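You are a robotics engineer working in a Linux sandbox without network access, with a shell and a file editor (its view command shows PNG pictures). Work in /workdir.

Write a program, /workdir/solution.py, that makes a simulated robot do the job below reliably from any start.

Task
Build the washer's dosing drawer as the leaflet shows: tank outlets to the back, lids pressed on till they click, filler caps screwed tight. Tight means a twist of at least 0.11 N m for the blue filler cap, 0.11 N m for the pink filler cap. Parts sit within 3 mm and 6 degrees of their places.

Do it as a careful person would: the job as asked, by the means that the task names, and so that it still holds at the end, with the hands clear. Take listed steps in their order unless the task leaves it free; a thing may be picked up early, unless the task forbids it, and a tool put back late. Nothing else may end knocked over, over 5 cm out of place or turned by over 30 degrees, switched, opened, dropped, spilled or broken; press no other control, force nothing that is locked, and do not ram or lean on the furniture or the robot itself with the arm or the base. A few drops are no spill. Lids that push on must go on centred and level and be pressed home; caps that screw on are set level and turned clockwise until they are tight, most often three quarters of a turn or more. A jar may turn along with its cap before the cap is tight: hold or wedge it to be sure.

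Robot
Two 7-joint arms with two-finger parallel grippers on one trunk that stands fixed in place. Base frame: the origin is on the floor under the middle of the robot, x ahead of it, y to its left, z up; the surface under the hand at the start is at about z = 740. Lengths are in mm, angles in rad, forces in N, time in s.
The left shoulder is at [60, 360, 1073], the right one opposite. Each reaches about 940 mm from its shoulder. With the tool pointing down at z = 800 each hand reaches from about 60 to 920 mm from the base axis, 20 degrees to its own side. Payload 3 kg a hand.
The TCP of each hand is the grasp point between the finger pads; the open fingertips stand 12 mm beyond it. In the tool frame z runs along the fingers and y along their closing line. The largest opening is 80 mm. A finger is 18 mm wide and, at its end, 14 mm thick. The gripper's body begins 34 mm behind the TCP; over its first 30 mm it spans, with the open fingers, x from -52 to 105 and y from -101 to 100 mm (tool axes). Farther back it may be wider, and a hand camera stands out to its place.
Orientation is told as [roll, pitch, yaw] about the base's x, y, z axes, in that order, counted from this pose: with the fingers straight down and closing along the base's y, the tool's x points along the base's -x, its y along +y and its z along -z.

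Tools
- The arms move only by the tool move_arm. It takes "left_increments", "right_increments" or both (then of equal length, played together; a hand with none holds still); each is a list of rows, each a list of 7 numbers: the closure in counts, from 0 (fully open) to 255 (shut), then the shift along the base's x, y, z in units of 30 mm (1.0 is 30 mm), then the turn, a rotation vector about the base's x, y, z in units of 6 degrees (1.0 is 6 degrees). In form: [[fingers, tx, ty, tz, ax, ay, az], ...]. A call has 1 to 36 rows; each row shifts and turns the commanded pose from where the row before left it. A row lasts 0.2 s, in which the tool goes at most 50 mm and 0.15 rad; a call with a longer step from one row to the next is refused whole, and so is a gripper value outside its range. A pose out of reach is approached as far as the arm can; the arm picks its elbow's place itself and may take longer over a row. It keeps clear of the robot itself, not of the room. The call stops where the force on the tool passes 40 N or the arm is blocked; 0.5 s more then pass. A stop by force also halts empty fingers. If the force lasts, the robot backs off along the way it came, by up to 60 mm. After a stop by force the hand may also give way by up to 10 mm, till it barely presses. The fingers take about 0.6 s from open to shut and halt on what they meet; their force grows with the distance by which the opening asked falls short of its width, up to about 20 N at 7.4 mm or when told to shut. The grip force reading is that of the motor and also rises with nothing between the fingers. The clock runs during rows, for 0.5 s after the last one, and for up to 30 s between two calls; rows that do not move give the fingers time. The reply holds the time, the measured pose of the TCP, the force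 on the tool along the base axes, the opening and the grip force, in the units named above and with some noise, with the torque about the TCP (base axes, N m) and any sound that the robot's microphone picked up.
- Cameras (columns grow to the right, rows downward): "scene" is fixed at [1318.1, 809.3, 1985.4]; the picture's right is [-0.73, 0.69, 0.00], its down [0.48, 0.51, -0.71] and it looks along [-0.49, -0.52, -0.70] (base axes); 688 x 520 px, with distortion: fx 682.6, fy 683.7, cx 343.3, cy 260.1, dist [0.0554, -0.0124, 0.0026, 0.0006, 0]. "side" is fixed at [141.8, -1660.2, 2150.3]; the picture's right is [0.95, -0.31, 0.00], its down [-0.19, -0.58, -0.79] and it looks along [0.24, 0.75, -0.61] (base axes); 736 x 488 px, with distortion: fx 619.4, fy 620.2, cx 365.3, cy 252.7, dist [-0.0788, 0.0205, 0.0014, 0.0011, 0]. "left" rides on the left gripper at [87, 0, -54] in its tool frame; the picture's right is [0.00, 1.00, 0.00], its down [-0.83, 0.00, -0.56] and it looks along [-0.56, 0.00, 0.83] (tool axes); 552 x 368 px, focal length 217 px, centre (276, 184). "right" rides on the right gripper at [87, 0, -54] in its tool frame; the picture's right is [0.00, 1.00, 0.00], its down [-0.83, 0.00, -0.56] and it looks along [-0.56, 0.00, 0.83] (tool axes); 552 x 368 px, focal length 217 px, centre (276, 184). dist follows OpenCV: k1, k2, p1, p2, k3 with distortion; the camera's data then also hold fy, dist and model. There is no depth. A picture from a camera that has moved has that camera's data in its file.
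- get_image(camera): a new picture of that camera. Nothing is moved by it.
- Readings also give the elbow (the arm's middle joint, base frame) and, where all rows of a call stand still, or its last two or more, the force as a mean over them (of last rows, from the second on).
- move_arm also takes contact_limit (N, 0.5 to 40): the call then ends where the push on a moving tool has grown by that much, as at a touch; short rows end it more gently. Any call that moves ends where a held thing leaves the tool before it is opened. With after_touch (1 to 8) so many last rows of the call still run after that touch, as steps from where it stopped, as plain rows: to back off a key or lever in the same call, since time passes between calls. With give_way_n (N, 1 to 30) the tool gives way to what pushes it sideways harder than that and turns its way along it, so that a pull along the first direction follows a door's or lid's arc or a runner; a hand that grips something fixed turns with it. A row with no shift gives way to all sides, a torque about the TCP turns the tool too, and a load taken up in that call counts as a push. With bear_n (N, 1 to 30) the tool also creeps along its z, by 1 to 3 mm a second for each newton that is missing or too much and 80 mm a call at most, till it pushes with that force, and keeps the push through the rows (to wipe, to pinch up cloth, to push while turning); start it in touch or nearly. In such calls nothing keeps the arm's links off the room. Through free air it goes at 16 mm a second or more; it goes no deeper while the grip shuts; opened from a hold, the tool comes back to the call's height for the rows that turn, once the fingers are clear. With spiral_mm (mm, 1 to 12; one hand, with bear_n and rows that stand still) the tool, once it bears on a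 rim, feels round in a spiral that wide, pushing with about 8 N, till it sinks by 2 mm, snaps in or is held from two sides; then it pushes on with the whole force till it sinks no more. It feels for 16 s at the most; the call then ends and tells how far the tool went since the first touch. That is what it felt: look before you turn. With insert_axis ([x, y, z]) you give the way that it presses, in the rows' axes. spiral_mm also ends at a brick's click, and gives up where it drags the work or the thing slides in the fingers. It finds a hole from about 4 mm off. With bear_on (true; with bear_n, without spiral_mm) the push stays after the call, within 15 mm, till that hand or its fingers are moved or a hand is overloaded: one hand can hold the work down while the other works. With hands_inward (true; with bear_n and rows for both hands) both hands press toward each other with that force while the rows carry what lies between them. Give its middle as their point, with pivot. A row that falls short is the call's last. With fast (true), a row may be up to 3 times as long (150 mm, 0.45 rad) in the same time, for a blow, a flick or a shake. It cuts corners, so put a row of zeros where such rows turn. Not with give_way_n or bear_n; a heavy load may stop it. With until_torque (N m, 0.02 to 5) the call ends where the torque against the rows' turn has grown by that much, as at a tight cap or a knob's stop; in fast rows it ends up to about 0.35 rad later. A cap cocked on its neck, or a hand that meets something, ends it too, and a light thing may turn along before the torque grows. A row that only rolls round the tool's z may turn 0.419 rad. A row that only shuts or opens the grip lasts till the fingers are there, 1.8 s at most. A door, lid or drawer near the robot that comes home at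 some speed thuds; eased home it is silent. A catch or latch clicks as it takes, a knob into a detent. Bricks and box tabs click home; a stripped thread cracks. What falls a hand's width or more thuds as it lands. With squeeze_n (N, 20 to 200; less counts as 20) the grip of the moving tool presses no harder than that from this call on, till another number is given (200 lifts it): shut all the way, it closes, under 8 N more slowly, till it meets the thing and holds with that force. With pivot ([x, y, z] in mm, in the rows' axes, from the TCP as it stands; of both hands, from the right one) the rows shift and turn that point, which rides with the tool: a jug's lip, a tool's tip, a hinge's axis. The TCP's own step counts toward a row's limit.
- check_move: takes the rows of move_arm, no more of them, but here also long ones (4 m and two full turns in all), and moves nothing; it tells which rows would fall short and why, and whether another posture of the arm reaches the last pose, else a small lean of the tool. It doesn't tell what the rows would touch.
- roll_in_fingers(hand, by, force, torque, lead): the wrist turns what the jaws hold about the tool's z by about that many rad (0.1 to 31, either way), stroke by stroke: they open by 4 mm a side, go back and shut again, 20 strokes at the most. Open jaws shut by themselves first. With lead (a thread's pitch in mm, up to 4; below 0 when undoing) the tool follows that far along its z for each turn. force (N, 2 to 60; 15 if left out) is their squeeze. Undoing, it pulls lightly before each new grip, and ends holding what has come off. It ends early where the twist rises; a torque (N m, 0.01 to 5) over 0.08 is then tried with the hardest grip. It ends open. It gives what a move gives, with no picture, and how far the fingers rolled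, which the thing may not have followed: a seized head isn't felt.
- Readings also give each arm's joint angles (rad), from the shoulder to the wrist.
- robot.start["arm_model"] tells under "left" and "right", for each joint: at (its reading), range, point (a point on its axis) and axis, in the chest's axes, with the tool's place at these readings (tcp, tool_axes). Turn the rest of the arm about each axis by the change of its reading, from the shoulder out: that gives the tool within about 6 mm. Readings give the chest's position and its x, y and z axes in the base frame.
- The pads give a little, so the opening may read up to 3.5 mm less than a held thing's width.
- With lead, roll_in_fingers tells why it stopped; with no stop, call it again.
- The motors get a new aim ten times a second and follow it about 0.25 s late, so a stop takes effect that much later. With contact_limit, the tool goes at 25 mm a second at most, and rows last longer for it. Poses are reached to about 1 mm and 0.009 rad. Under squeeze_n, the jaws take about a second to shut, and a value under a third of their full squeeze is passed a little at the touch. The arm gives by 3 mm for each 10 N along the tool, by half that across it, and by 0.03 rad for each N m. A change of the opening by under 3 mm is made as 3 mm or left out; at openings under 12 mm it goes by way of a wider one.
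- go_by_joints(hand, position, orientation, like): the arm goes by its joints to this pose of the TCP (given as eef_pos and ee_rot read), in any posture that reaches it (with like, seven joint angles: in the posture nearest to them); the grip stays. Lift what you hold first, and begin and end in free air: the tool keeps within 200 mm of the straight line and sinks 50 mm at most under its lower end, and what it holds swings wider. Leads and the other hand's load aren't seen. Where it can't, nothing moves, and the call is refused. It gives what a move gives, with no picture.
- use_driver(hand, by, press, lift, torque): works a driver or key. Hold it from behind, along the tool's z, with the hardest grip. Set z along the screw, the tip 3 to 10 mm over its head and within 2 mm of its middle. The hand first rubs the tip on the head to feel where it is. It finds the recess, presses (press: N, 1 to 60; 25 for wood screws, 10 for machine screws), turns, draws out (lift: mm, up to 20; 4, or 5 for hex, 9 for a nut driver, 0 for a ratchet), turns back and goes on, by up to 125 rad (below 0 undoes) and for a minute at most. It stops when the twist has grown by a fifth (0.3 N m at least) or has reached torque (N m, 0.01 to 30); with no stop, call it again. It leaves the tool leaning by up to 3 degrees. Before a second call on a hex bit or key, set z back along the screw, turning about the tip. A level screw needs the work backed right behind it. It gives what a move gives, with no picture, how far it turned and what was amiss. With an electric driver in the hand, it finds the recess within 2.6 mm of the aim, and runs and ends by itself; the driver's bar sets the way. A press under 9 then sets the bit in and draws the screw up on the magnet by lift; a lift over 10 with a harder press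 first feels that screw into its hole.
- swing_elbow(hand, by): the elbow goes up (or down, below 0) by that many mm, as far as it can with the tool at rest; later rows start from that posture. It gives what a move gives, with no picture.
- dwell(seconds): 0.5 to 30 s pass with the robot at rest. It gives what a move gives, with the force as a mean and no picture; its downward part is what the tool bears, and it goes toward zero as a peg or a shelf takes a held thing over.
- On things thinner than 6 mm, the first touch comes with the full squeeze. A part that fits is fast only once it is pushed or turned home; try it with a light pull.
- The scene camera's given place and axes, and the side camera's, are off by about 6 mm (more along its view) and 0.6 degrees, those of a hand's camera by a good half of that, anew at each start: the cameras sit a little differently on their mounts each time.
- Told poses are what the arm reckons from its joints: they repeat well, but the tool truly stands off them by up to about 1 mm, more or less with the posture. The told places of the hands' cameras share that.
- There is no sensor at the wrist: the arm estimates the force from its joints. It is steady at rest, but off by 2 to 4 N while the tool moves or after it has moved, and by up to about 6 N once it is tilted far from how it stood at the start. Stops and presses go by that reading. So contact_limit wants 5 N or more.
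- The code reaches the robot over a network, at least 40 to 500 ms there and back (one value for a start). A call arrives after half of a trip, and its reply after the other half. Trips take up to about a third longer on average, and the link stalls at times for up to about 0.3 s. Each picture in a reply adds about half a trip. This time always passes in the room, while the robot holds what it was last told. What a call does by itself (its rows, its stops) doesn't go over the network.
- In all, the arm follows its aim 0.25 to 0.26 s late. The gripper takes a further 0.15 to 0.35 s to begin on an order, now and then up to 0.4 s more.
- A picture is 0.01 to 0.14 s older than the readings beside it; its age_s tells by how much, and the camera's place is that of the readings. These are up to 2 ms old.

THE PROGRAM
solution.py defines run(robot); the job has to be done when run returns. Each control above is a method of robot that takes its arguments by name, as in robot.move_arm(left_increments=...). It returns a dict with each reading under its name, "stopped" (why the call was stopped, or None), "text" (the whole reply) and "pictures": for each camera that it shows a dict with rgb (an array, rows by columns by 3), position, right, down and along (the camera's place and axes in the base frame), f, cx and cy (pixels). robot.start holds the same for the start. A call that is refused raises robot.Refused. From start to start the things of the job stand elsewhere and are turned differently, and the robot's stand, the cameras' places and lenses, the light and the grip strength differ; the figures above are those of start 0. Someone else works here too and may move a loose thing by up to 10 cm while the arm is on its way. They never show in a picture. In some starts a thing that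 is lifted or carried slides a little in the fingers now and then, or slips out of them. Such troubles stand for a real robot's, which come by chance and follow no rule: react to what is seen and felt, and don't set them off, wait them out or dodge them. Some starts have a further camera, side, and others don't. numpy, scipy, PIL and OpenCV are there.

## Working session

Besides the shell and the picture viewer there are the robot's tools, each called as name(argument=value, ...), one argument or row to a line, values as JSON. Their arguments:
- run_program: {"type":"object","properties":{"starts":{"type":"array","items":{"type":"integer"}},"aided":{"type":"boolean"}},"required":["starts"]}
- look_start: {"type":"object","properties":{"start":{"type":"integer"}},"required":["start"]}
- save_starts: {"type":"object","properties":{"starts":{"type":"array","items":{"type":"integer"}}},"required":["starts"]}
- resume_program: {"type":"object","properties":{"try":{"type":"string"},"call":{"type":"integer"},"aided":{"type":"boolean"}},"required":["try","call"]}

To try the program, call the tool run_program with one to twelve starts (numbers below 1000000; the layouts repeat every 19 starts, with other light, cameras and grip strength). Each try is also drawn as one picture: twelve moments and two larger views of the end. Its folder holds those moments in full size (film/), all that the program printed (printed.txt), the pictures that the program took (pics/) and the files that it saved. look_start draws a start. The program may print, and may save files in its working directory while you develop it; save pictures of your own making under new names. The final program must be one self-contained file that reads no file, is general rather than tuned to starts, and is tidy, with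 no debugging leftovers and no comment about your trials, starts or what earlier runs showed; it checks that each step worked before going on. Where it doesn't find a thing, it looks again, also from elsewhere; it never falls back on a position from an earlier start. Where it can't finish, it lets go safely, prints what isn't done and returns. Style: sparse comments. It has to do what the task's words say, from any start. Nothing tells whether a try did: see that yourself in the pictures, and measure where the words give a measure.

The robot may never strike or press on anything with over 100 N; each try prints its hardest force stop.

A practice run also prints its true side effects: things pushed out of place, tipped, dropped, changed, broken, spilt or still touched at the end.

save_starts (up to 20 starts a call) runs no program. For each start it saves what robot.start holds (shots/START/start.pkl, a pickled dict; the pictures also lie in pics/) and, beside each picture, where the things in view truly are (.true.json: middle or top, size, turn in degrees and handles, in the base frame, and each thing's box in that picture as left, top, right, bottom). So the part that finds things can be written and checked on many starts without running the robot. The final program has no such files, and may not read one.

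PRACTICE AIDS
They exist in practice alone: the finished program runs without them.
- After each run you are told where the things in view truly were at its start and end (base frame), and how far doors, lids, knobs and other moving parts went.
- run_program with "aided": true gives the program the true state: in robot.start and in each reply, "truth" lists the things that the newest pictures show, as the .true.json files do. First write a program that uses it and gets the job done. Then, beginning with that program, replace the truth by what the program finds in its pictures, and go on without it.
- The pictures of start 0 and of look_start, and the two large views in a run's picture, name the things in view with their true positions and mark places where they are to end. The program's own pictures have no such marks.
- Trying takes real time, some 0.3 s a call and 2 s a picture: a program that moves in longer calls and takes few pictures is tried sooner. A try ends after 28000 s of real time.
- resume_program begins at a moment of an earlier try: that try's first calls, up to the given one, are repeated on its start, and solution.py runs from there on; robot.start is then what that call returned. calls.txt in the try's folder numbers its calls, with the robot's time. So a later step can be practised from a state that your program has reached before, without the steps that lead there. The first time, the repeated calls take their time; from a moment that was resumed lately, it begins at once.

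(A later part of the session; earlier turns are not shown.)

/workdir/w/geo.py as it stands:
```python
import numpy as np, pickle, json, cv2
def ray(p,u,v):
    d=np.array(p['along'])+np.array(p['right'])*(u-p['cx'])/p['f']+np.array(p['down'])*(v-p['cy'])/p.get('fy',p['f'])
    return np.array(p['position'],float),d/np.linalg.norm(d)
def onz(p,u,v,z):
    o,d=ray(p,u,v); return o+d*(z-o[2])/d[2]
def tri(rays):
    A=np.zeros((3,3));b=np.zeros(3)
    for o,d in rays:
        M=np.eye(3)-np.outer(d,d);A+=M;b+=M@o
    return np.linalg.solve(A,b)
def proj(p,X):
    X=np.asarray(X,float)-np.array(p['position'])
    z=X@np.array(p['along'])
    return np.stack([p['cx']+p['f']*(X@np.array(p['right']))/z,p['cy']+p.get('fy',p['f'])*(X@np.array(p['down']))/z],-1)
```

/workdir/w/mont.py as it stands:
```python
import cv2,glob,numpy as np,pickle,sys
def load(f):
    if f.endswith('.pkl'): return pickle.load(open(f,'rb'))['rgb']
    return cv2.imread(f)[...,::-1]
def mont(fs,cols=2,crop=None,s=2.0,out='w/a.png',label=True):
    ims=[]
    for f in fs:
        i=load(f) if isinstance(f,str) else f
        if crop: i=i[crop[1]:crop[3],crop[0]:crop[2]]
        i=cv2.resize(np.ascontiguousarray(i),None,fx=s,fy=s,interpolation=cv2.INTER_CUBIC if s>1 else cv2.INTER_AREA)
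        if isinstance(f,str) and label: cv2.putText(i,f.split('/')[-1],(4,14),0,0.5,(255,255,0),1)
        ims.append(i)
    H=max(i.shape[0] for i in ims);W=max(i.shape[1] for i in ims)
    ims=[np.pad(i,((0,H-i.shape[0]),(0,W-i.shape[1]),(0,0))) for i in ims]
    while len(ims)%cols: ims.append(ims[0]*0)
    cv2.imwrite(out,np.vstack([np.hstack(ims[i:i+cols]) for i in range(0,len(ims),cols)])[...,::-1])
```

View /workdir/w/a.png

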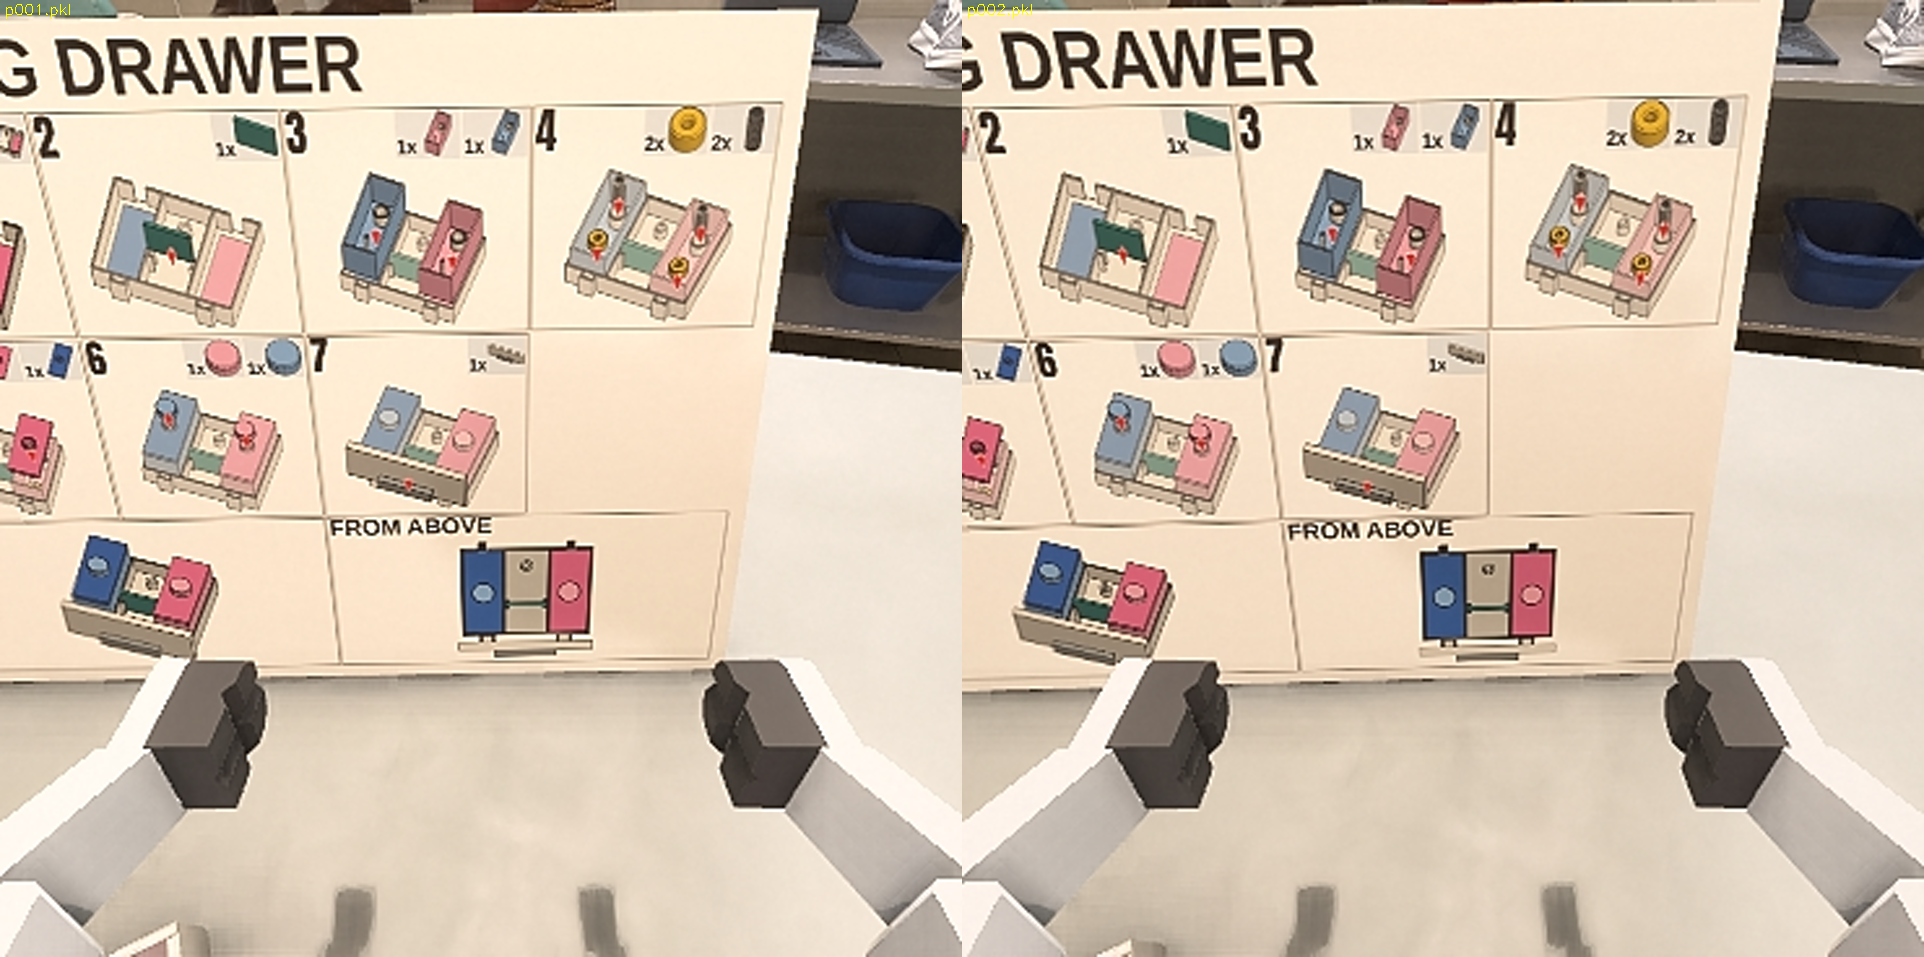

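View /workdir/w/b.png

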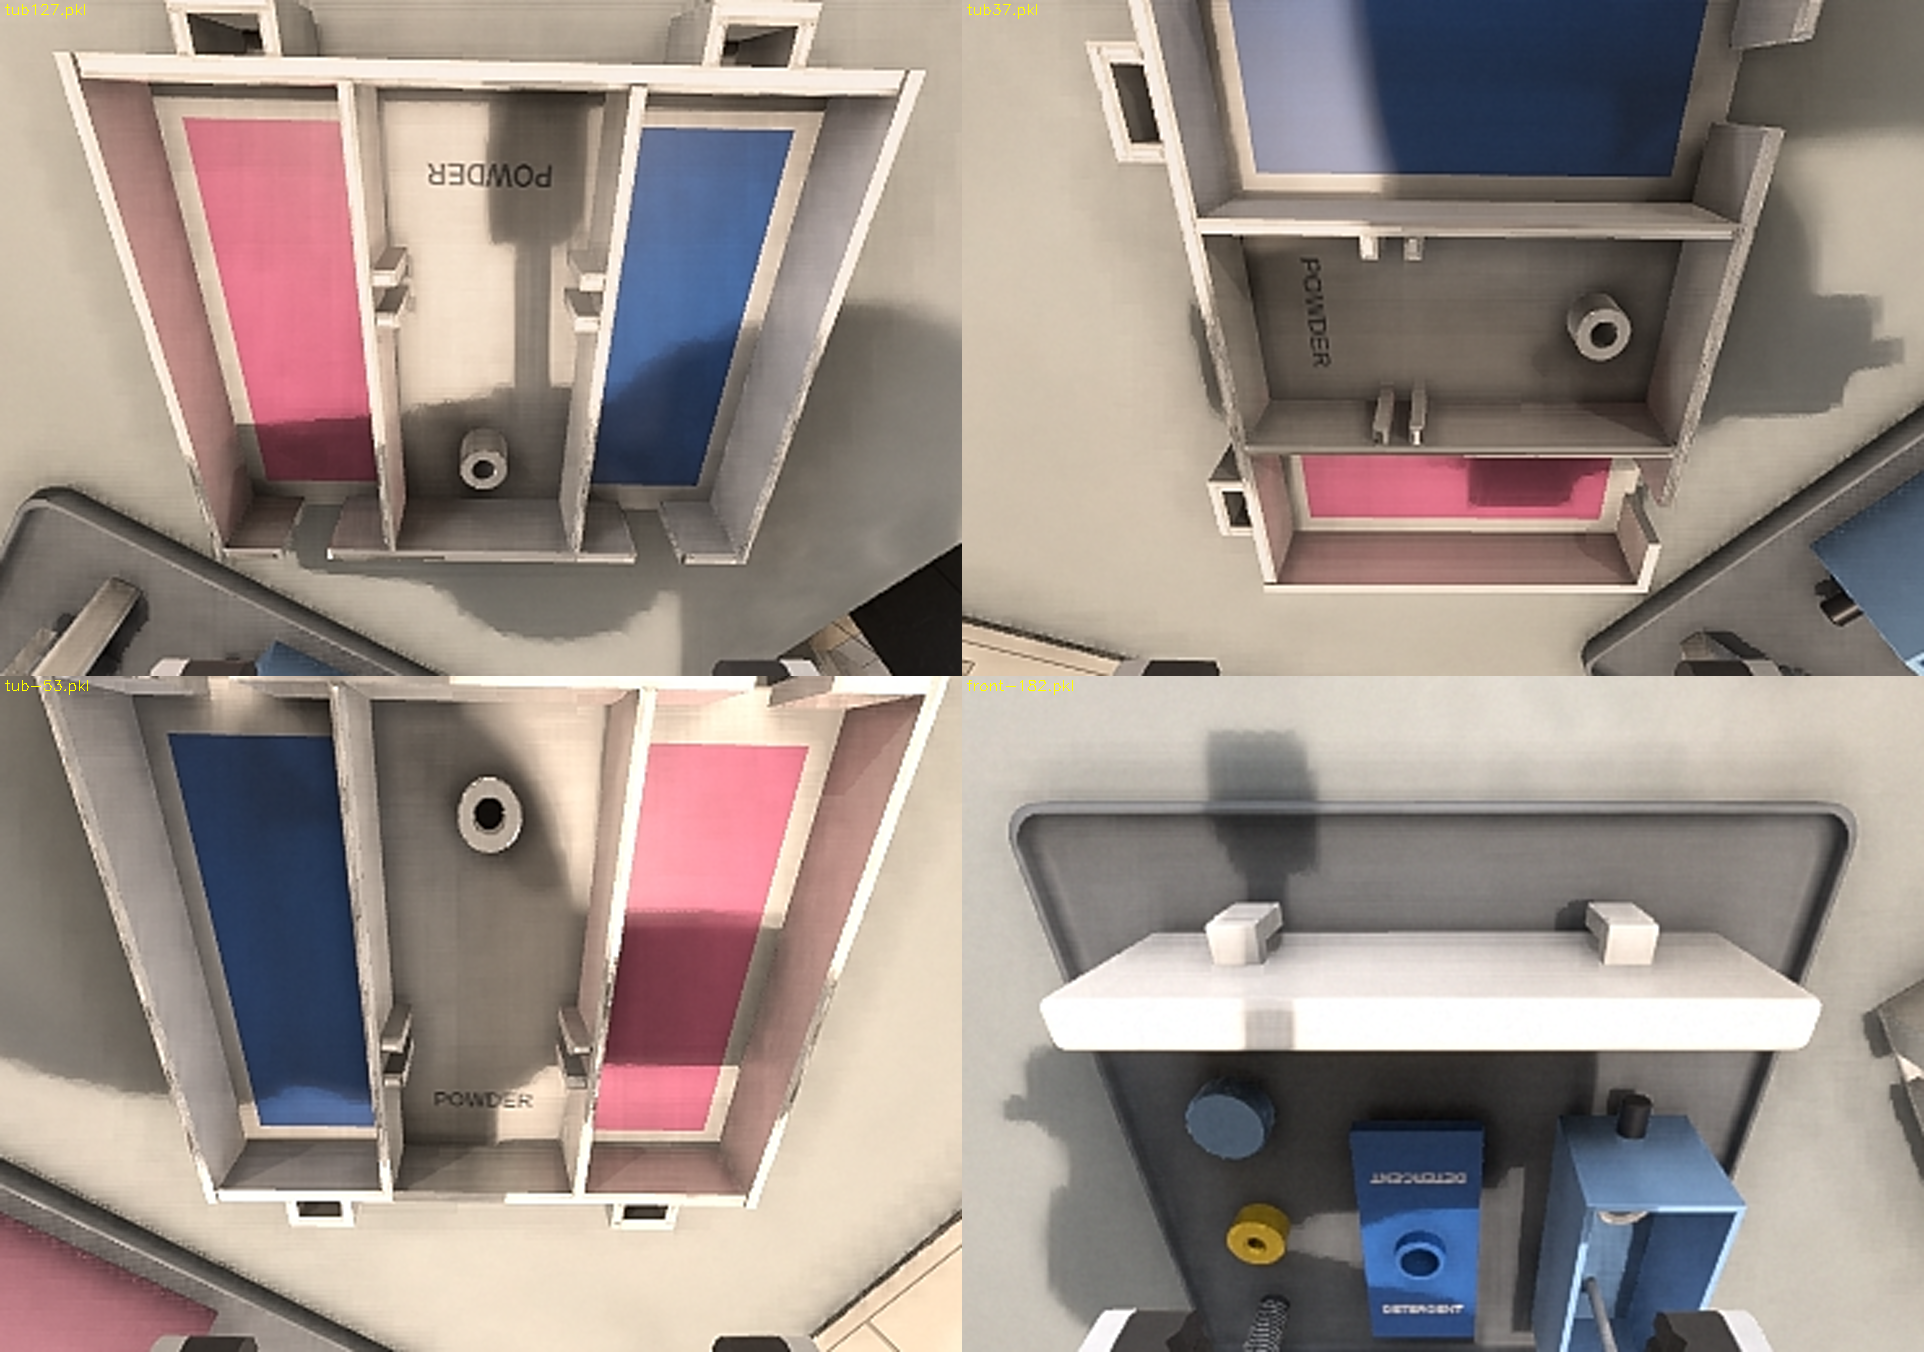

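```bash
cd /workdir; python3 -c "
import sys; sys.path.insert(0,'w')
from mont import *
d='runs/005_start0/'
mont([d+n+'.pkl' for n in ['tank-2','tank88','tank178','small-2','small88','lid88','lid178','front-2','front-92']],3,(100,0,450,260),1.85,'w/b.png')
"
```

```text
(no output)
```

View /workdir/w/b.png

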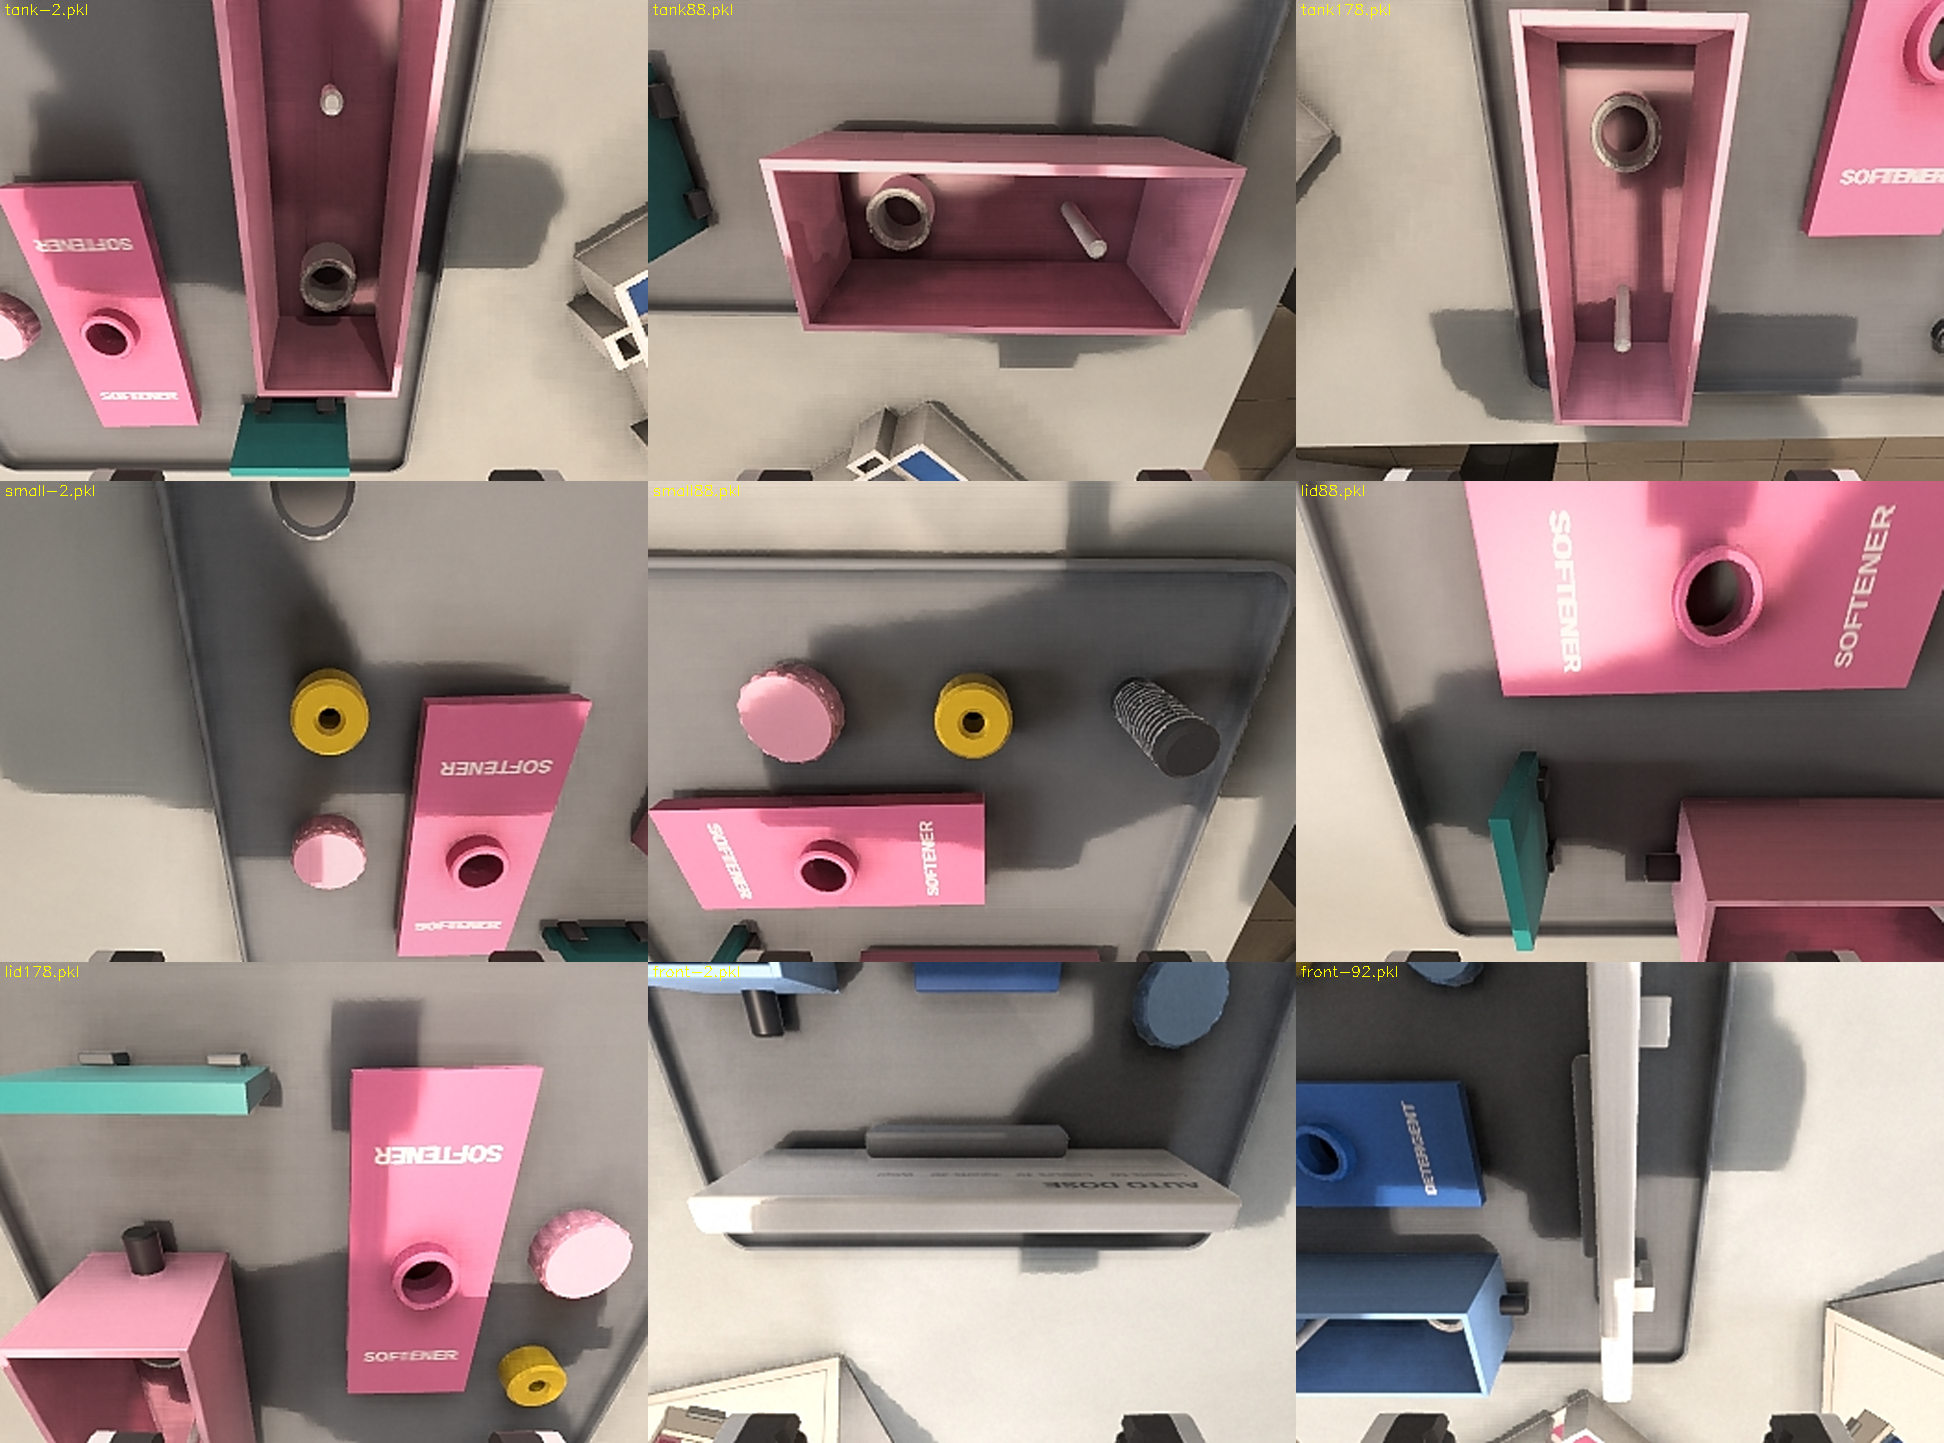

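```bash
cd /workdir; cat >> w/geo.py <<'E'
def rect_view(p,c,yaw,z,xr,yr,s=4,grid=10):
    xs=np.arange(xr[0],xr[1],1/s); ys=np.arange(yr[1],yr[0],-1/s)
    X,Y=np.meshgrid(xs,ys); a=np.radians(yaw)
    W=np.stack([c[0]+X*np.cos(a)-Y*np.sin(a),c[1]+X*np.sin(a)+Y*np.cos(a),0*X+z],-1)
    uv=proj(p,W).astype(np.float32)-0.5
    im=cv2.remap(p['rgb'],uv[...,0],uv[...,1],cv2.INTER_CUBIC)
    for g in range(int(np.ceil(xr[0]/grid))*grid,xr[1],grid):
        u=int((g-xr[0])*s); cv2.line(im,(u,0),(u,8),(255,0,0),1)
        if g%(2*grid)==0: cv2.putText(im,str(g),(u-10,20),0,0.4,(255,0,0),1)
        for h in range(int(np.ceil(yr[0]/grid))*grid,yr[1],grid):
            cv2.circle(im,(u,int((yr[1]-h)*s)),1,(0,255,0),-1)
    for h in range(int(np.ceil(yr[0]/grid))*grid,yr[1],grid):
        v=int((yr[1]-h)*s); cv2.line(im,(0,v),(8,v),(255,0,0),1)
        if h%(2*grid)==0: cv2.putText(im,str(h),(10,v+4),0,0.4,(255,0,0),1)
    return im
def L(f): return pickle.load(open(f,'rb'))
E
python3 -c "
import sys; sys.path.insert(0,'w')
from mont import *; from geo import *
d='runs/005_start0/'
a=[rect_view(L(d+n+'.pkl'),(644,-12),37,z,(-105,105),(-90,90)) for n,z in [('tub127',776),('tub127',743),('tub37',776),('tub-53',776)]]
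mont(a,2,None,1,'w/a.png')
"
```

```text
(no output)
```

View /workdir/w/a.png

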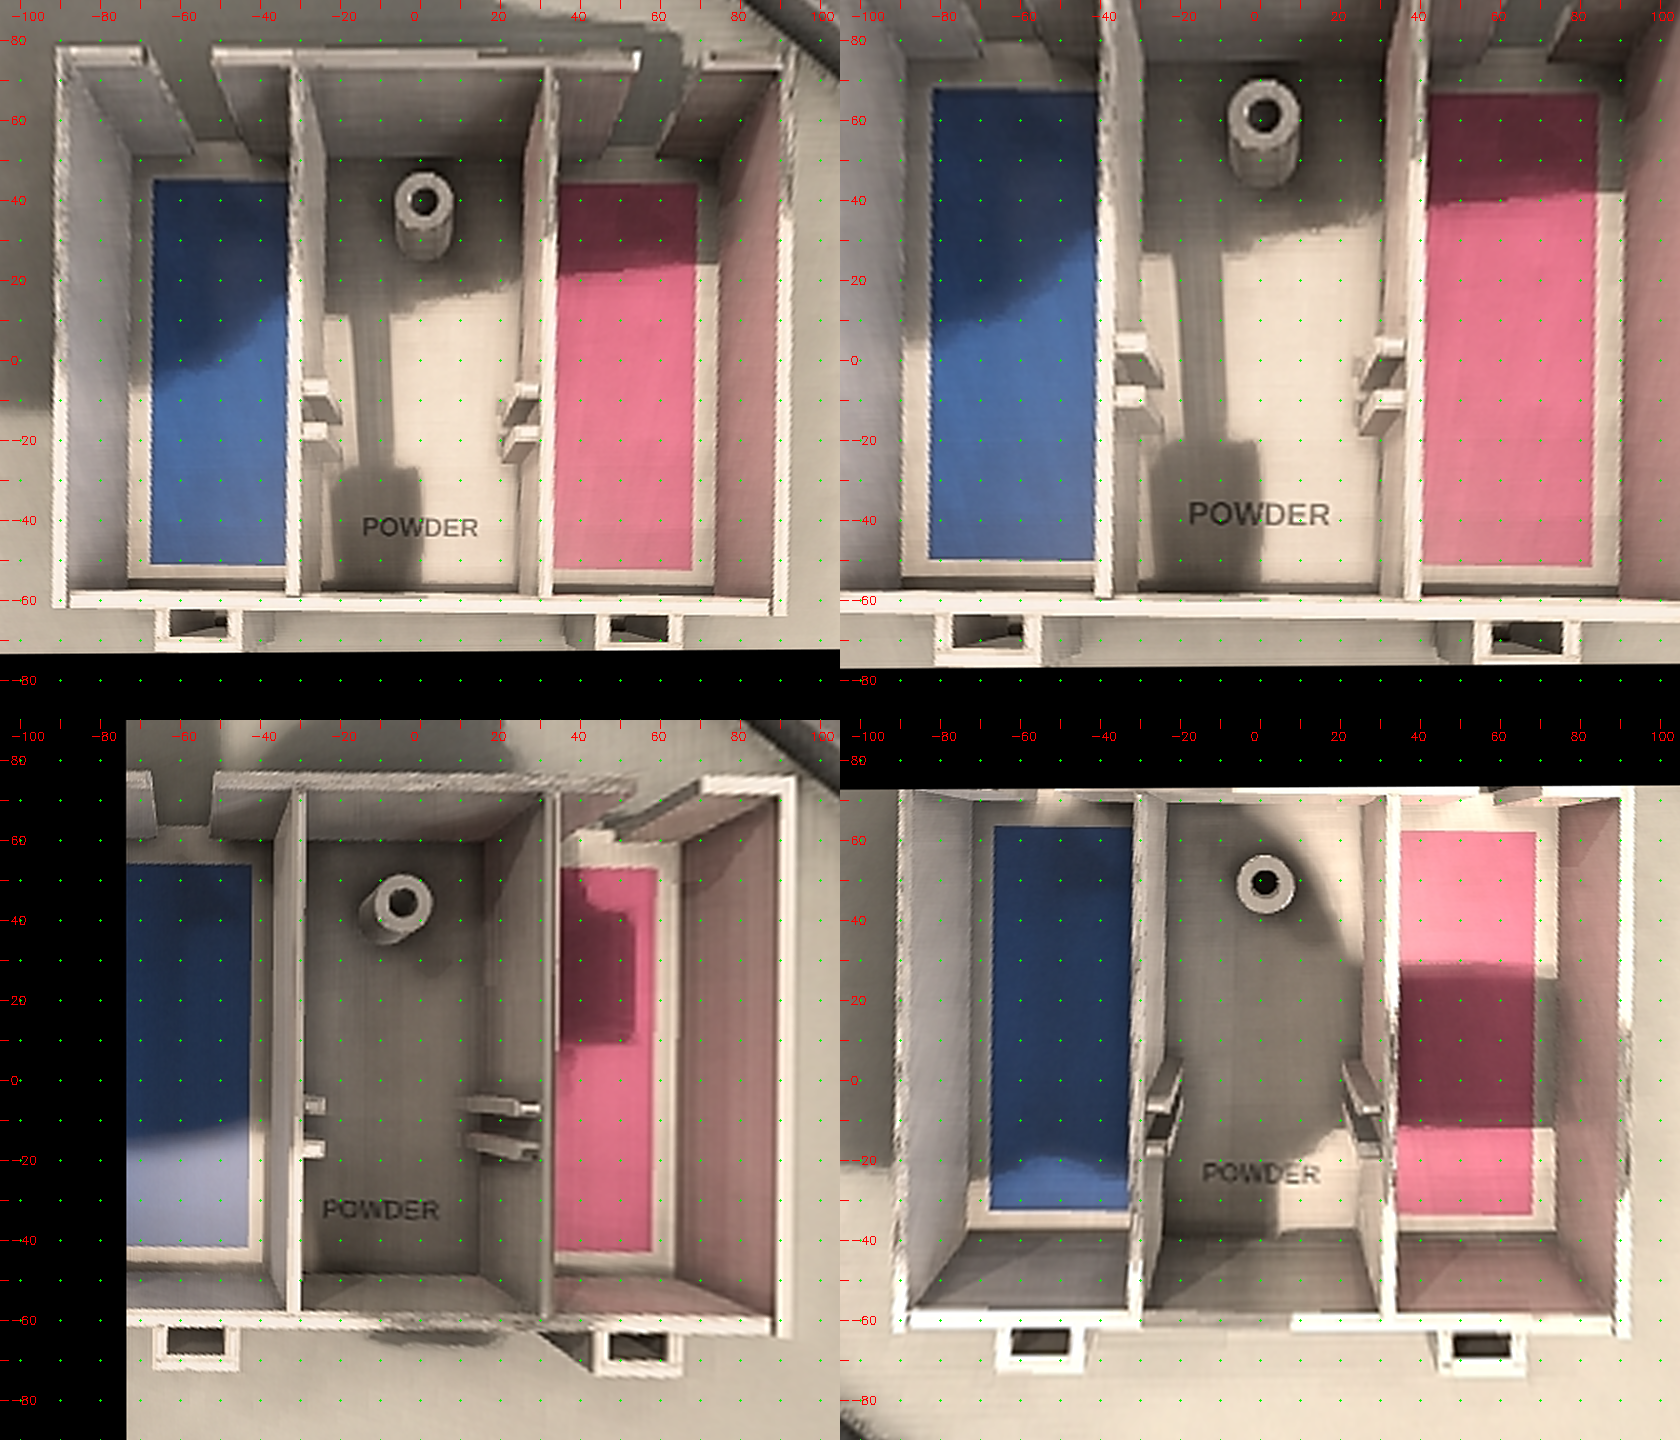

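```bash
cd /workdir; python3 -c "
import sys; sys.path.insert(0,'w')
from mont import *; from geo import *
from scipy.spatial.transform import Rotation as Rot
ims=[]
for s in range(19):
    st=L(f'shots/{s}/start.pkl')
    o=[]
    for h in ('left','right'):
        p=st['pictures'][h]
        M=Rot.from_euler('xyz',st[h+'_ee_rot']).as_matrix()@np.diag([-1,1,-1])
        o.append((np.round(M.T@(p['position']-st[h+'_eef_pos']),1),np.round(M.T@p['along'],4),np.round(M.T@p['right'],4),p['f']))
        if s<8: ims.append(p['rgb'])
    print(s,*o[0],'|',*o[1])
mont(ims,4,(110,235,440,330),1.45,'w/a.png')
"
```

```text
0 [ 86.2  -0.2 -53.6] [-0.5619  0.0013  0.8272] [ 1.6e-03  1.0e+00 -5.0e-04] 217.2 | [ 86.7   0.3 -52.5] [-0.5619  0.0022  0.8272] [ 0.0015  1.     -0.0017] 217.2
1 [ 87.   -0.2 -53.4] [-0.5625  0.0009  0.8268] [ 0.     1.    -0.001] 217.2 | [ 86.2  -0.3 -52.1] [-0.5625  0.0011  0.8268] [ 1.e-03  1.e+00 -5.e-04] 217.2
2 [ 85.8   0.8 -53.3] [-5.624e-01  7.000e-04  8.269e-01] [-2.e-04  1.e+00 -1.e-03] 217.2 | [ 87.3  -0.3 -51.7] [-0.5628  0.0011  0.8265] [ 2.0e-04  1.0e+00 -1.1e-03] 217.2
3 [ 86.8  -0.4 -52.9] [-5.610e-01 -7.000e-04  8.278e-01] [-0.e+00  1.e+00  7.e-04] 217.2 | [ 86.    0.  -52.5] [-5.614e-01 -3.000e-04  8.276e-01] [7.e-04 1.e+00 9.e-04] 217.2
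4 [ 86.9   0.4 -53.6] [-5.631e-01 -3.000e-04  8.264e-01] [-5.e-04  1.e+00  1.e-04] 217.2 | [ 87.   -0.1 -52.3] [-5.629e-01 -2.000e-04  8.265e-01] [-9.e-04  1.e+00 -4.e-04] 217.2
5 [ 87.   -0.7 -53.6] [-5.621e-01  7.000e-04  8.271e-01] [-7.0e-04  1.0e+00 -1.4e-03] 217.2 | [ 86.1   0.6 -52.1] [-5.610e-01 -3.000e-04  8.277e-01] [-0.0018  1.     -0.001 ] 217.2
6 [ 86.1   0.2 -53.6] [-5.619e-01 -3.000e-04  8.272e-01] [1.1e-03 1.0e+00 9.0e-04] 217.2 | [ 86.8   0.1 -52.4] [-5.626e-01 -2.000e-04  8.268e-01] [1.e-03 1.e+00 9.e-04] 217.2
7 [ 86.2  -0.7 -53.3] [-0.5623 -0.0018  0.8269] [2.0e-04 1.0e+00 2.2e-03] 217.2 | [ 86.8   0.2 -52. ] [-5.614e-01 -6.000e-04  8.275e-01] [8.0e-04 1.0e+00 1.4e-03] 217.2
8 [ 85.9  -0.5 -53.6] [-5.620e-01 -6.000e-04  8.271e-01] [-1.3e-03  1.0e+00 -1.0e-04] 217.2 | [ 85.7   0.6 -50.7] [-0.562  -0.0009  0.8272] [-0.0014  1.      0.    ] 217.2
9 [ 87.1   0.5 -53.8] [-5.621e-01  5.000e-04  8.271e-01] [ 1.e-04  1.e+00 -6.e-04] 217.2 | [ 86.8  -0.3 -52.4] [-0.5619  0.0012  0.8272] [ 8.e-04  1.e+00 -9.e-04] 217.2
10 [ 87.2   0.2 -53.9] [-5.627e-01  2.000e-04  8.267e-01] [ 4.e-04  1.e+00 -1.e-04] 217.2 | [ 86.1  -0.4 -52.4] [-0.5631  0.      0.8264] [3.e-04 1.e+00 1.e-04] 217.2
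11 [ 86.3   0.6 -53.8] [-0.5617  0.0012  0.8273] [ 1.8e-03  1.0e+00 -1.0e-04] 217.2 | [ 87.   -0.5 -52.3] [-0.5625  0.0015  0.8268] [3.4e-03 1.0e+00 4.0e-04] 217.2
12 [ 87.2   0.3 -53.7] [-5.618e-01 -2.000e-04  8.273e-01] [6.e-04 1.e+00 7.e-04] 217.2 | [ 85.4  -0.  -51.2] [-5.613e-01 -2.000e-04  8.276e-01] [8.e-04 1.e+00 8.e-04] 217.2
13 [ 86.3   0.4 -53.6] [-5.619e-01 -6.000e-04  8.272e-01] [-2.e-04  1.e+00  6.e-04] 217.2 | [ 86.6  -0.1 -52.6] [-0.5616 -0.0019  0.8273] [-8.0e-04  1.0e+00  1.8e-03] 217.2
14 [ 87.1   0.8 -53.6] [-0.5619 -0.      0.8272] [2.e-04 1.e+00 2.e-04] 217.2 | [ 86.5  -0.3 -52.1] [-5.621e-01 -3.000e-04  8.271e-01] [-0.e+00  1.e+00  3.e-04] 217.2
15 [ 86.5   1.  -53.5] [-5.628e-01 -7.000e-04  8.265e-01] [-6.e-04  1.e+00  5.e-04] 217.2 | [ 86.8  -0.5 -51.7] [-5.624e-01 -2.000e-04  8.269e-01] [4.e-04 1.e+00 5.e-04] 217.2
16 [ 87.1  -0.3 -53.5] [-0.5639  0.0027  0.8259] [ 0.0027  1.     -0.0014] 217.2 | [ 86.2   0.2 -52.1] [-0.5641  0.0018  0.8257] [ 0.0013  1.     -0.0012] 217.2
17 [ 87.4   0.6 -53.9] [-0.5627  0.001   0.8266] [ 5.e-04  1.e+00 -9.e-04] 217.2 | [ 86.1  -0.4 -51.9] [-5.629e-01  1.000e-04  8.267e-01] [ 1.e-04  1.e+00 -1.e-04] 217.2
18 [ 86.1  -0.7 -53.3] [-0.5632 -0.0015  0.8263] [-7.0e-04  1.0e+00  1.3e-03] 217.2 | [ 86.6   0.5 -51.8] [-0.5628 -0.0012  0.8265] [-1.e-03  1.e+00  7.e-04] 217.2
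```

View /workdir/w/a.png

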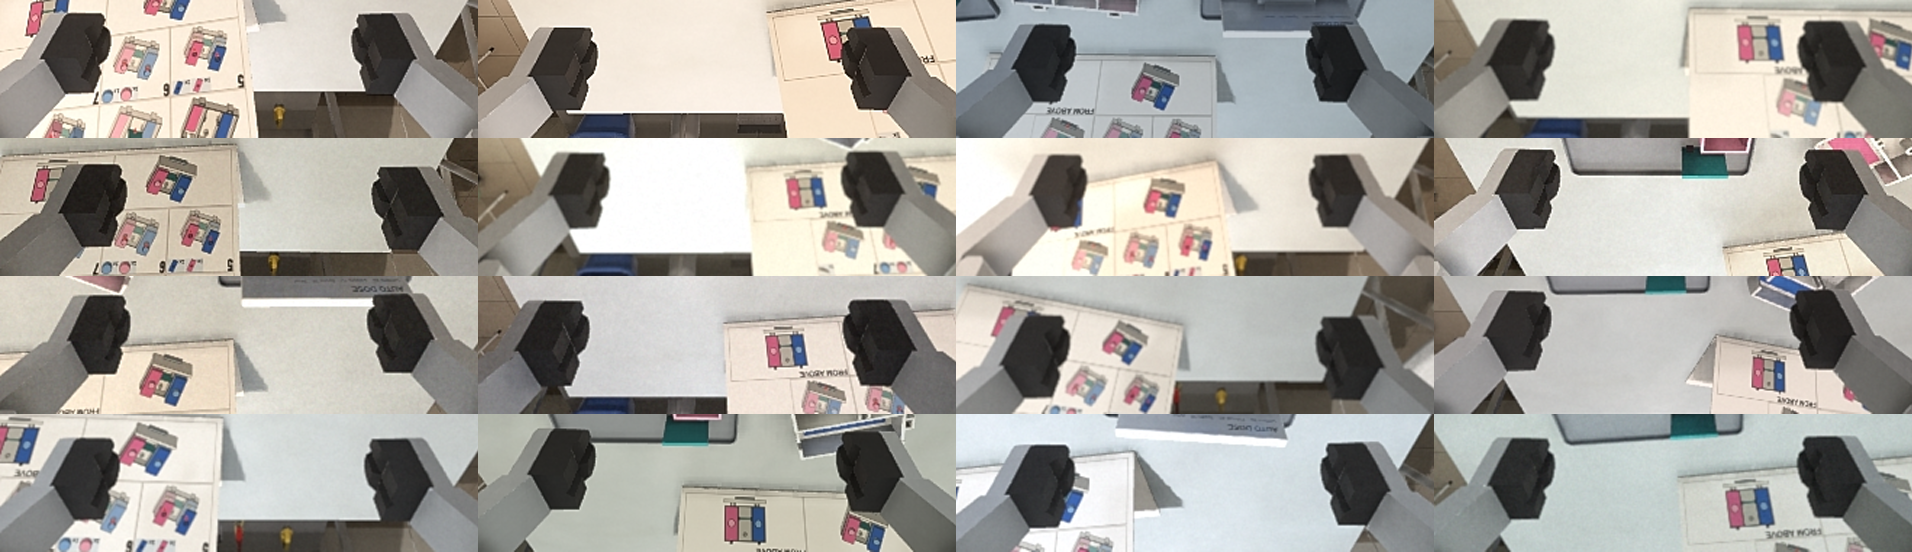

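```bash
cd /workdir; cat > w/explib.py <<'E'
import numpy as np, cv2, pickle
from scipy.spatial.transform import Rotation as Rot
R0=np.diag([-1.,1,-1])
np.set_printoptions(suppress=True,precision=2,linewidth=200)
def RPY(*a): return Rot.from_euler('xyz',a,degrees=True)
class Bot:
    def __init__(s,robot):
        s.r=robot; s.last=robot.start; s.grip={'left':0,'right':0}; s.n=0
        s.cmd={h:s.pose(h) for h in s.grip}
    def pose(s,h):
        return np.array(s.last[h+'_eef_pos']),Rot.from_euler('xyz',s.last[h+'_ee_rot'])
    def rows(s,h,p,R,step=45,ang=0.14):
        a,B=s.cmd[h]
        d=np.array(p,float)-a; w=(R*B.inv()).as_rotvec()
        n=int(max(1,np.ceil(np.linalg.norm(d)/step),np.ceil(np.linalg.norm(w)/ang)))
        return [[s.grip[h],*(d/n/30),*(np.degrees(w)/n/6)] for _ in range(n)]
    def move(s,h,rows,**k):
        for i in range(0,len(rows),36):
            rr=np.array(rows[i:i+36],float)
            s.last=s.r.move_arm(**{h+'_increments':rr.tolist()},**k)
            if s.last['stopped']:
                print('STOP',s.last['stopped']); s.cmd[h]=s.pose(h); break
            p,R=s.cmd[h]
            for r in rr: p=p+r[1:4]*30; R=Rot.from_rotvec(np.radians(r[4:]*6))*R
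            s.cmd[h]=p,R
        return s.last
    def extra(s):
        return [l for l in s.last['text'].split('\n') if not l.startswith(('t:','left','right','chest'))]
    def show(s,h,tag=''):
        r=s.last; p,R=s.pose(h)
        print(tag,h[0],p,'err',p-s.cmd[h][0],np.degrees((R*s.cmd[h][1].inv()).as_rotvec()),'F',r[h+'_contact_force'],'T',r[h+'_wrist_torque'],'o',r[h+'_opening'],r[h+'_gripper_force'],'t',r['t'],s.extra() or '')
    def go(s,h,p,rpy=None,step=45,quiet=False,**k):
        R=s.cmd[h][1] if rpy is None else rpy if isinstance(rpy,Rot) else RPY(*rpy)
        r=s.move(h,s.rows(h,p,R,step),**k)
        if not quiet: s.show(h,'go')
        return r
    def by(s,h,d,**k): return s.go(h,s.cmd[h][0]+np.array(d,float),**k)
    def jaw(s,h,mm,n=1,**k):
        s.grip[h]=float(np.clip(255*(1-mm/80),0,255))
        s.move(h,[[s.grip[h],0,0,0,0,0,0]]*n,**k); s.show(h,'jaw %s'%mm)
    def pic(s,c,name=None):
        r=s.r.get_image(camera=c); p=r['pictures'][c]
        s.n+=1
        p=dict(p); p['reading']={k:v for k,v in s.last.items() if k not in('pictures',)}; p['cam']=c; p['truth']=r.get('truth')
        pickle.dump(p,open(f'{name or "p%03d"%s.n}.pkl','wb'))
        return p
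    def off(s,h,p):
        P,R=s.pose(h); M=R.as_matrix()@R0
        print('   cam in tool',M.T@(p['position']-P),(M.T@p['along'])*100,(M.T@p['right'])*100)
def look(b,h,target,dist,rpy,name):
    R=RPY(*rpy)
    M=R.as_matrix()@R0
    cam=M@np.array([87,0,-54.])
    d=M@np.array([-.56+.83*0.15,0,.83+.56*0.15]); d/=np.linalg.norm(d)
    b.go(h,np.array(target)-d*dist-cam,R,quiet=True); return b.pic(h,name)
E
cat w/explib.py > solution.py; cat >> solution.py <<'E'
def run(robot):
    b=Bot(robot); h='right'
    print(str(robot.start['truth'])[:300])
    b.off(h,robot.start['pictures'][h])
    b.go('left',[520,400,1050])
    b.go(h,[640,-50,900],(0,0,20)); b.off(h,b.pic(h))
    for i in range(3): b.by(h,[0,0,0]); b.off(h,b.pic(h))
    for d in ([.3,0,0],[.3,0,0],[.3,0,0],[-.3,0,0],[-.3,0,0],[0,.5,0],[0,-.5,0],[0,0,-.5],[0,0,.5],[0,0,-20],[0,0,20],[0,20,0],[0,-20,0]):
        b.by(h,d)
    b.off(h,b.pic(h))
    a=np.radians(37); ex=np.array([np.cos(a),np.sin(a),0]); ey=np.array([-np.sin(a),np.cos(a),0]); c=np.array([644,-12,0.])+6.5*ey
    g=c+31.5*ex+5*ey
    b.go(h,g+[0,0,830],(0,0,127)); b.off(h,b.pic(h))
    b.jaw(h,20)
    b.go(h,g+[0,0,772],step=15)
    b.jaw(h,0); b.jaw(h,0)
    b.pic(h)
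    b.by(h,[0,0,6],step=3)
    b.pic(h)
    b.go(h,[580+5,-12-31.5,778],(0,0,0))
    b.by(h,[0,0,-6],step=3)
    b.jaw(h,20)
    b.by(h,[0,0,120])
    b.jaw(h,80)
    b.off(h,b.pic(h))
E
```

```text
(no output)
```

run_program(
  starts=[0],
  aided=true,
)

```text
start 0: the program ran to its end; ended at 41 s after 38 calls; force stops 0; side effects: none; picture: runs/006_start0/film.png
truly, at the start (base frame, mm): drawer tub middle [644.0, -12.0, 758.0], turned 37.0 degrees; blue tank middle [573.0, 196.0, 774.0], turned -92.0 degrees; filter tube middle [518.0, 364.0, 768.0], turned -92.0 degrees; level float middle [575.0, 358.0, 752.0], turned -92.0 degrees; pink tank middle [579.0, -232.0, 774.0], turned -92.0 degrees; filter tube middle [513.0, -395.0, 768.0], turned -92.0 degrees; level float middle [570.0, -393.0, 752.0], turned -92.0 degrees; gel flap middle [697.0, -254.0, 768.0], turned -92.0 degrees; drawer front middle [700.0, 270.0, 779.0], turned -92.0 degrees; blue tank lid middle [568.0, 282.0, 755.0], turned -92.0 degrees; blue filler cap middle [638.0, 356.0, 751.0], turned -92.0 degrees; pink tank lid middle [632.0, -335.0, 755.0], turned 89.0 degrees; pink filler cap middle [633.0, -396.0, 751.0], turned -92.0 degrees; softener parts tray middle [611.0, -311.0, 748.0], turned -92.0 degrees; detergent parts tray middle [610.0, 273.0, 746.0], turned -92.0 degrees
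truly, at the end (base frame, mm): drawer tub middle [576.0, -12.0, 758.0], turned -90.0 degrees; blue tank middle [573.0, 196.0, 774.0], turned -92.0 degrees; filter tube middle [518.0, 364.0, 768.0], turned -92.0 degrees; level float middle [575.0, 358.0, 752.0], turned -92.0 degrees; pink tank middle [579.0, -232.0, 774.0], turned -92.0 degrees; filter tube middle [513.0, -395.0, 768.0], turned -92.0 degrees; level float middle [570.0, -393.0, 752.0], turned -92.0 degrees; gel flap middle [697.0, -254.0, 768.0], turned -92.0 degrees; drawer front middle [700.0, 270.0, 779.0], turned -92.0 degrees; blue tank lid middle [568.0, 282.0, 755.0], turned -92.0 degrees; blue filler cap middle [638.0, 356.0, 751.0], turned -92.0 degrees; pink tank lid middle [632.0, -335.0, 755.0], turned 89.0 degrees; pink filler cap middle [633.0, -396.0, 751.0], turned -92.0 degrees; softener parts tray middle [611.0, -311.0, 748.0], turned -92.0 degrees; detergent parts tray middle [610.0, 273.0, 746.0], turned -92.0 degrees; drawer leaflet middle [965.0, -5.0, 873.0], turned -77.0 degrees
18  0.19 -0.12] F [-1.8, -0.4, -0.2] T [0.05, -0.23, 0.07] o 80.0 0.1 t 14.5 
go r [639.9 -49.6 899.8] err [-0.4  0.4  0.3] [ 0.18  0.19 -0.12] F [-1.8, -0.3, 1.0] T [0.1, -0.19, 0.12] o 80.0 0.0 t 15.4 
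go r [640.  -49.4 900.5] err [-0.3  0.6  0.5] [ 0.18  0.19 -0.12] F [-1.1, -0.1, 0.5] T [0.05, -0.09, 0.02] o 80.0 0.1 t 16.2 
go r [640.2 -49.4 880.6] err [-0.1  0.6  0.6] [ 0.18  0.19 -0.12] F [-0.8, 0.5, 1.3] T [-0.18, 0.02, 0.19] o 80.0 0.1 t 17.2 
go r [640.  -49.6 900.5] err [-0.3  0.4  0.5] [ 0.18  0.19 -0.12] F [-1.1, -0.1, 0.5] T [0.1, -0.04, 0.09] o 80.0 0.1 t 18.1 
go r [640.3 -29.6 900.1] err [0.  0.4 0.1] [ 0.18  0.19 -0.12] F [1.9, -2.1, 1.2] T [0.1, -0.1, 0.07] o 80.0 0.0 t 19.1 
go r [639.9 -49.7 900.4] err [-0.4  0.3  0.4] [ 0.27  0.1  -0.  ] F [-0.9, -0.2, 2.0] T [-0.12, 0.04, 0.13] o 80.0 0.0 t 20.0 
   cam in tool [ 86.5    0.03 -52.6 ] [-56.15  -0.02  82.75] [ -0.05 100.     0.  ]
go r [663.   16.3 830.1] err [0.76 0.16 0.1 ] [-0.36  0.09  0.2 ] F [-0.7, -1.2, 1.3] T [-0.08, -0.18, 0.25] o 80.0 0.1 t 23.8 
   cam in tool [ 86.45   0.43 -52.15] [-56.37  -0.16  82.6 ] [ -0.15 100.01   0.1 ]
jaw 20 r [663.   16.1 830.2] err [ 0.76 -0.04  0.2 ] [-0.24  0.03 -0.03] F [-0.4, -1.2, 1.6] T [-0.07, -0.16, 0.24] o 20.3 0.0 t 25.5 
go r [662.8  15.9 772.6] err [ 0.56 -0.24  0.6 ] [-0.24  0.03 -0.03] F [-1.4, -0.8, 2.9] T [-0.08, -0.07, 0.22] o 20.3 0.0 t 27.0 
jaw 0 r [662.7  15.9 772.2] err [ 0.46 -0.24  0.2 ] [-0.21 -0.01 -0.09] F [-1.2, -0.4, 2.3] T [0.03, 0.01, 0.13] o 3.1 19.0 t 28.3 
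jaw 0 r [662.8  15.8 772.2] err [ 0.56 -0.34  0.2 ] [-0.21 -0.01 -0.03] F [-0.8, -0.3, 2.3] T [0.03, 0.05, 0.13] o 3.1 20.3 t 29.2 
go r [662.4  15.6 777.8] err [ 0.16 -0.54 -0.2 ] [-0.21 -0.01 -0.03] F [-0.6, -0.8, -1.4] T [-0.01, 0.03, 0.12] o 3.1 20.1 t 30.6 
go r [585.5 -43.1 778.4] err [0.5 0.4 0.4] [-0.17 -0.    0.11] F [0.0, 0.6, -1.4] T [-0.11, 0.03, 0.1] o 3.1 19.9 t 35.0 
go r [585.5 -42.7 772.5] err [0.5 0.8 0.5] [-0.    0.11  0.11] F [-0.2, -0.5, -0.3] T [0.07, -0.18, 0.21] o 3.1 19.7 t 36.1 
jaw 20 r [585.7 -42.8 772.6] err [0.7 0.7 0.6] [-0.    0.11  0.11] F [-0.1, -0.4, 1.5] T [0.13, -0.11, 0.17] o 20.3 0.1 t 37.6 
go r [585.6 -43.2 891.9] err [ 0.6  0.3 -0.1] [-0.    0.11  0.11] F [0.0, 0.6, 0.9] T [-0.03, -0.04, 0.14] o 20.3 0.1 t 38.9 
jaw 80 r [586.  -43.1 892.6] err [1.  0.4 0.6] [-0.    0.11  0.11] F [0.2, 0.3, 1.6] T [-0.03, -0.05, 0.14] o 79.6 0.0 t 40.8 
   cam in tool [ 87.2    0.17 -52.43] [-56.24   0.16  82.69] [  0.06 100.    -0.15]
```

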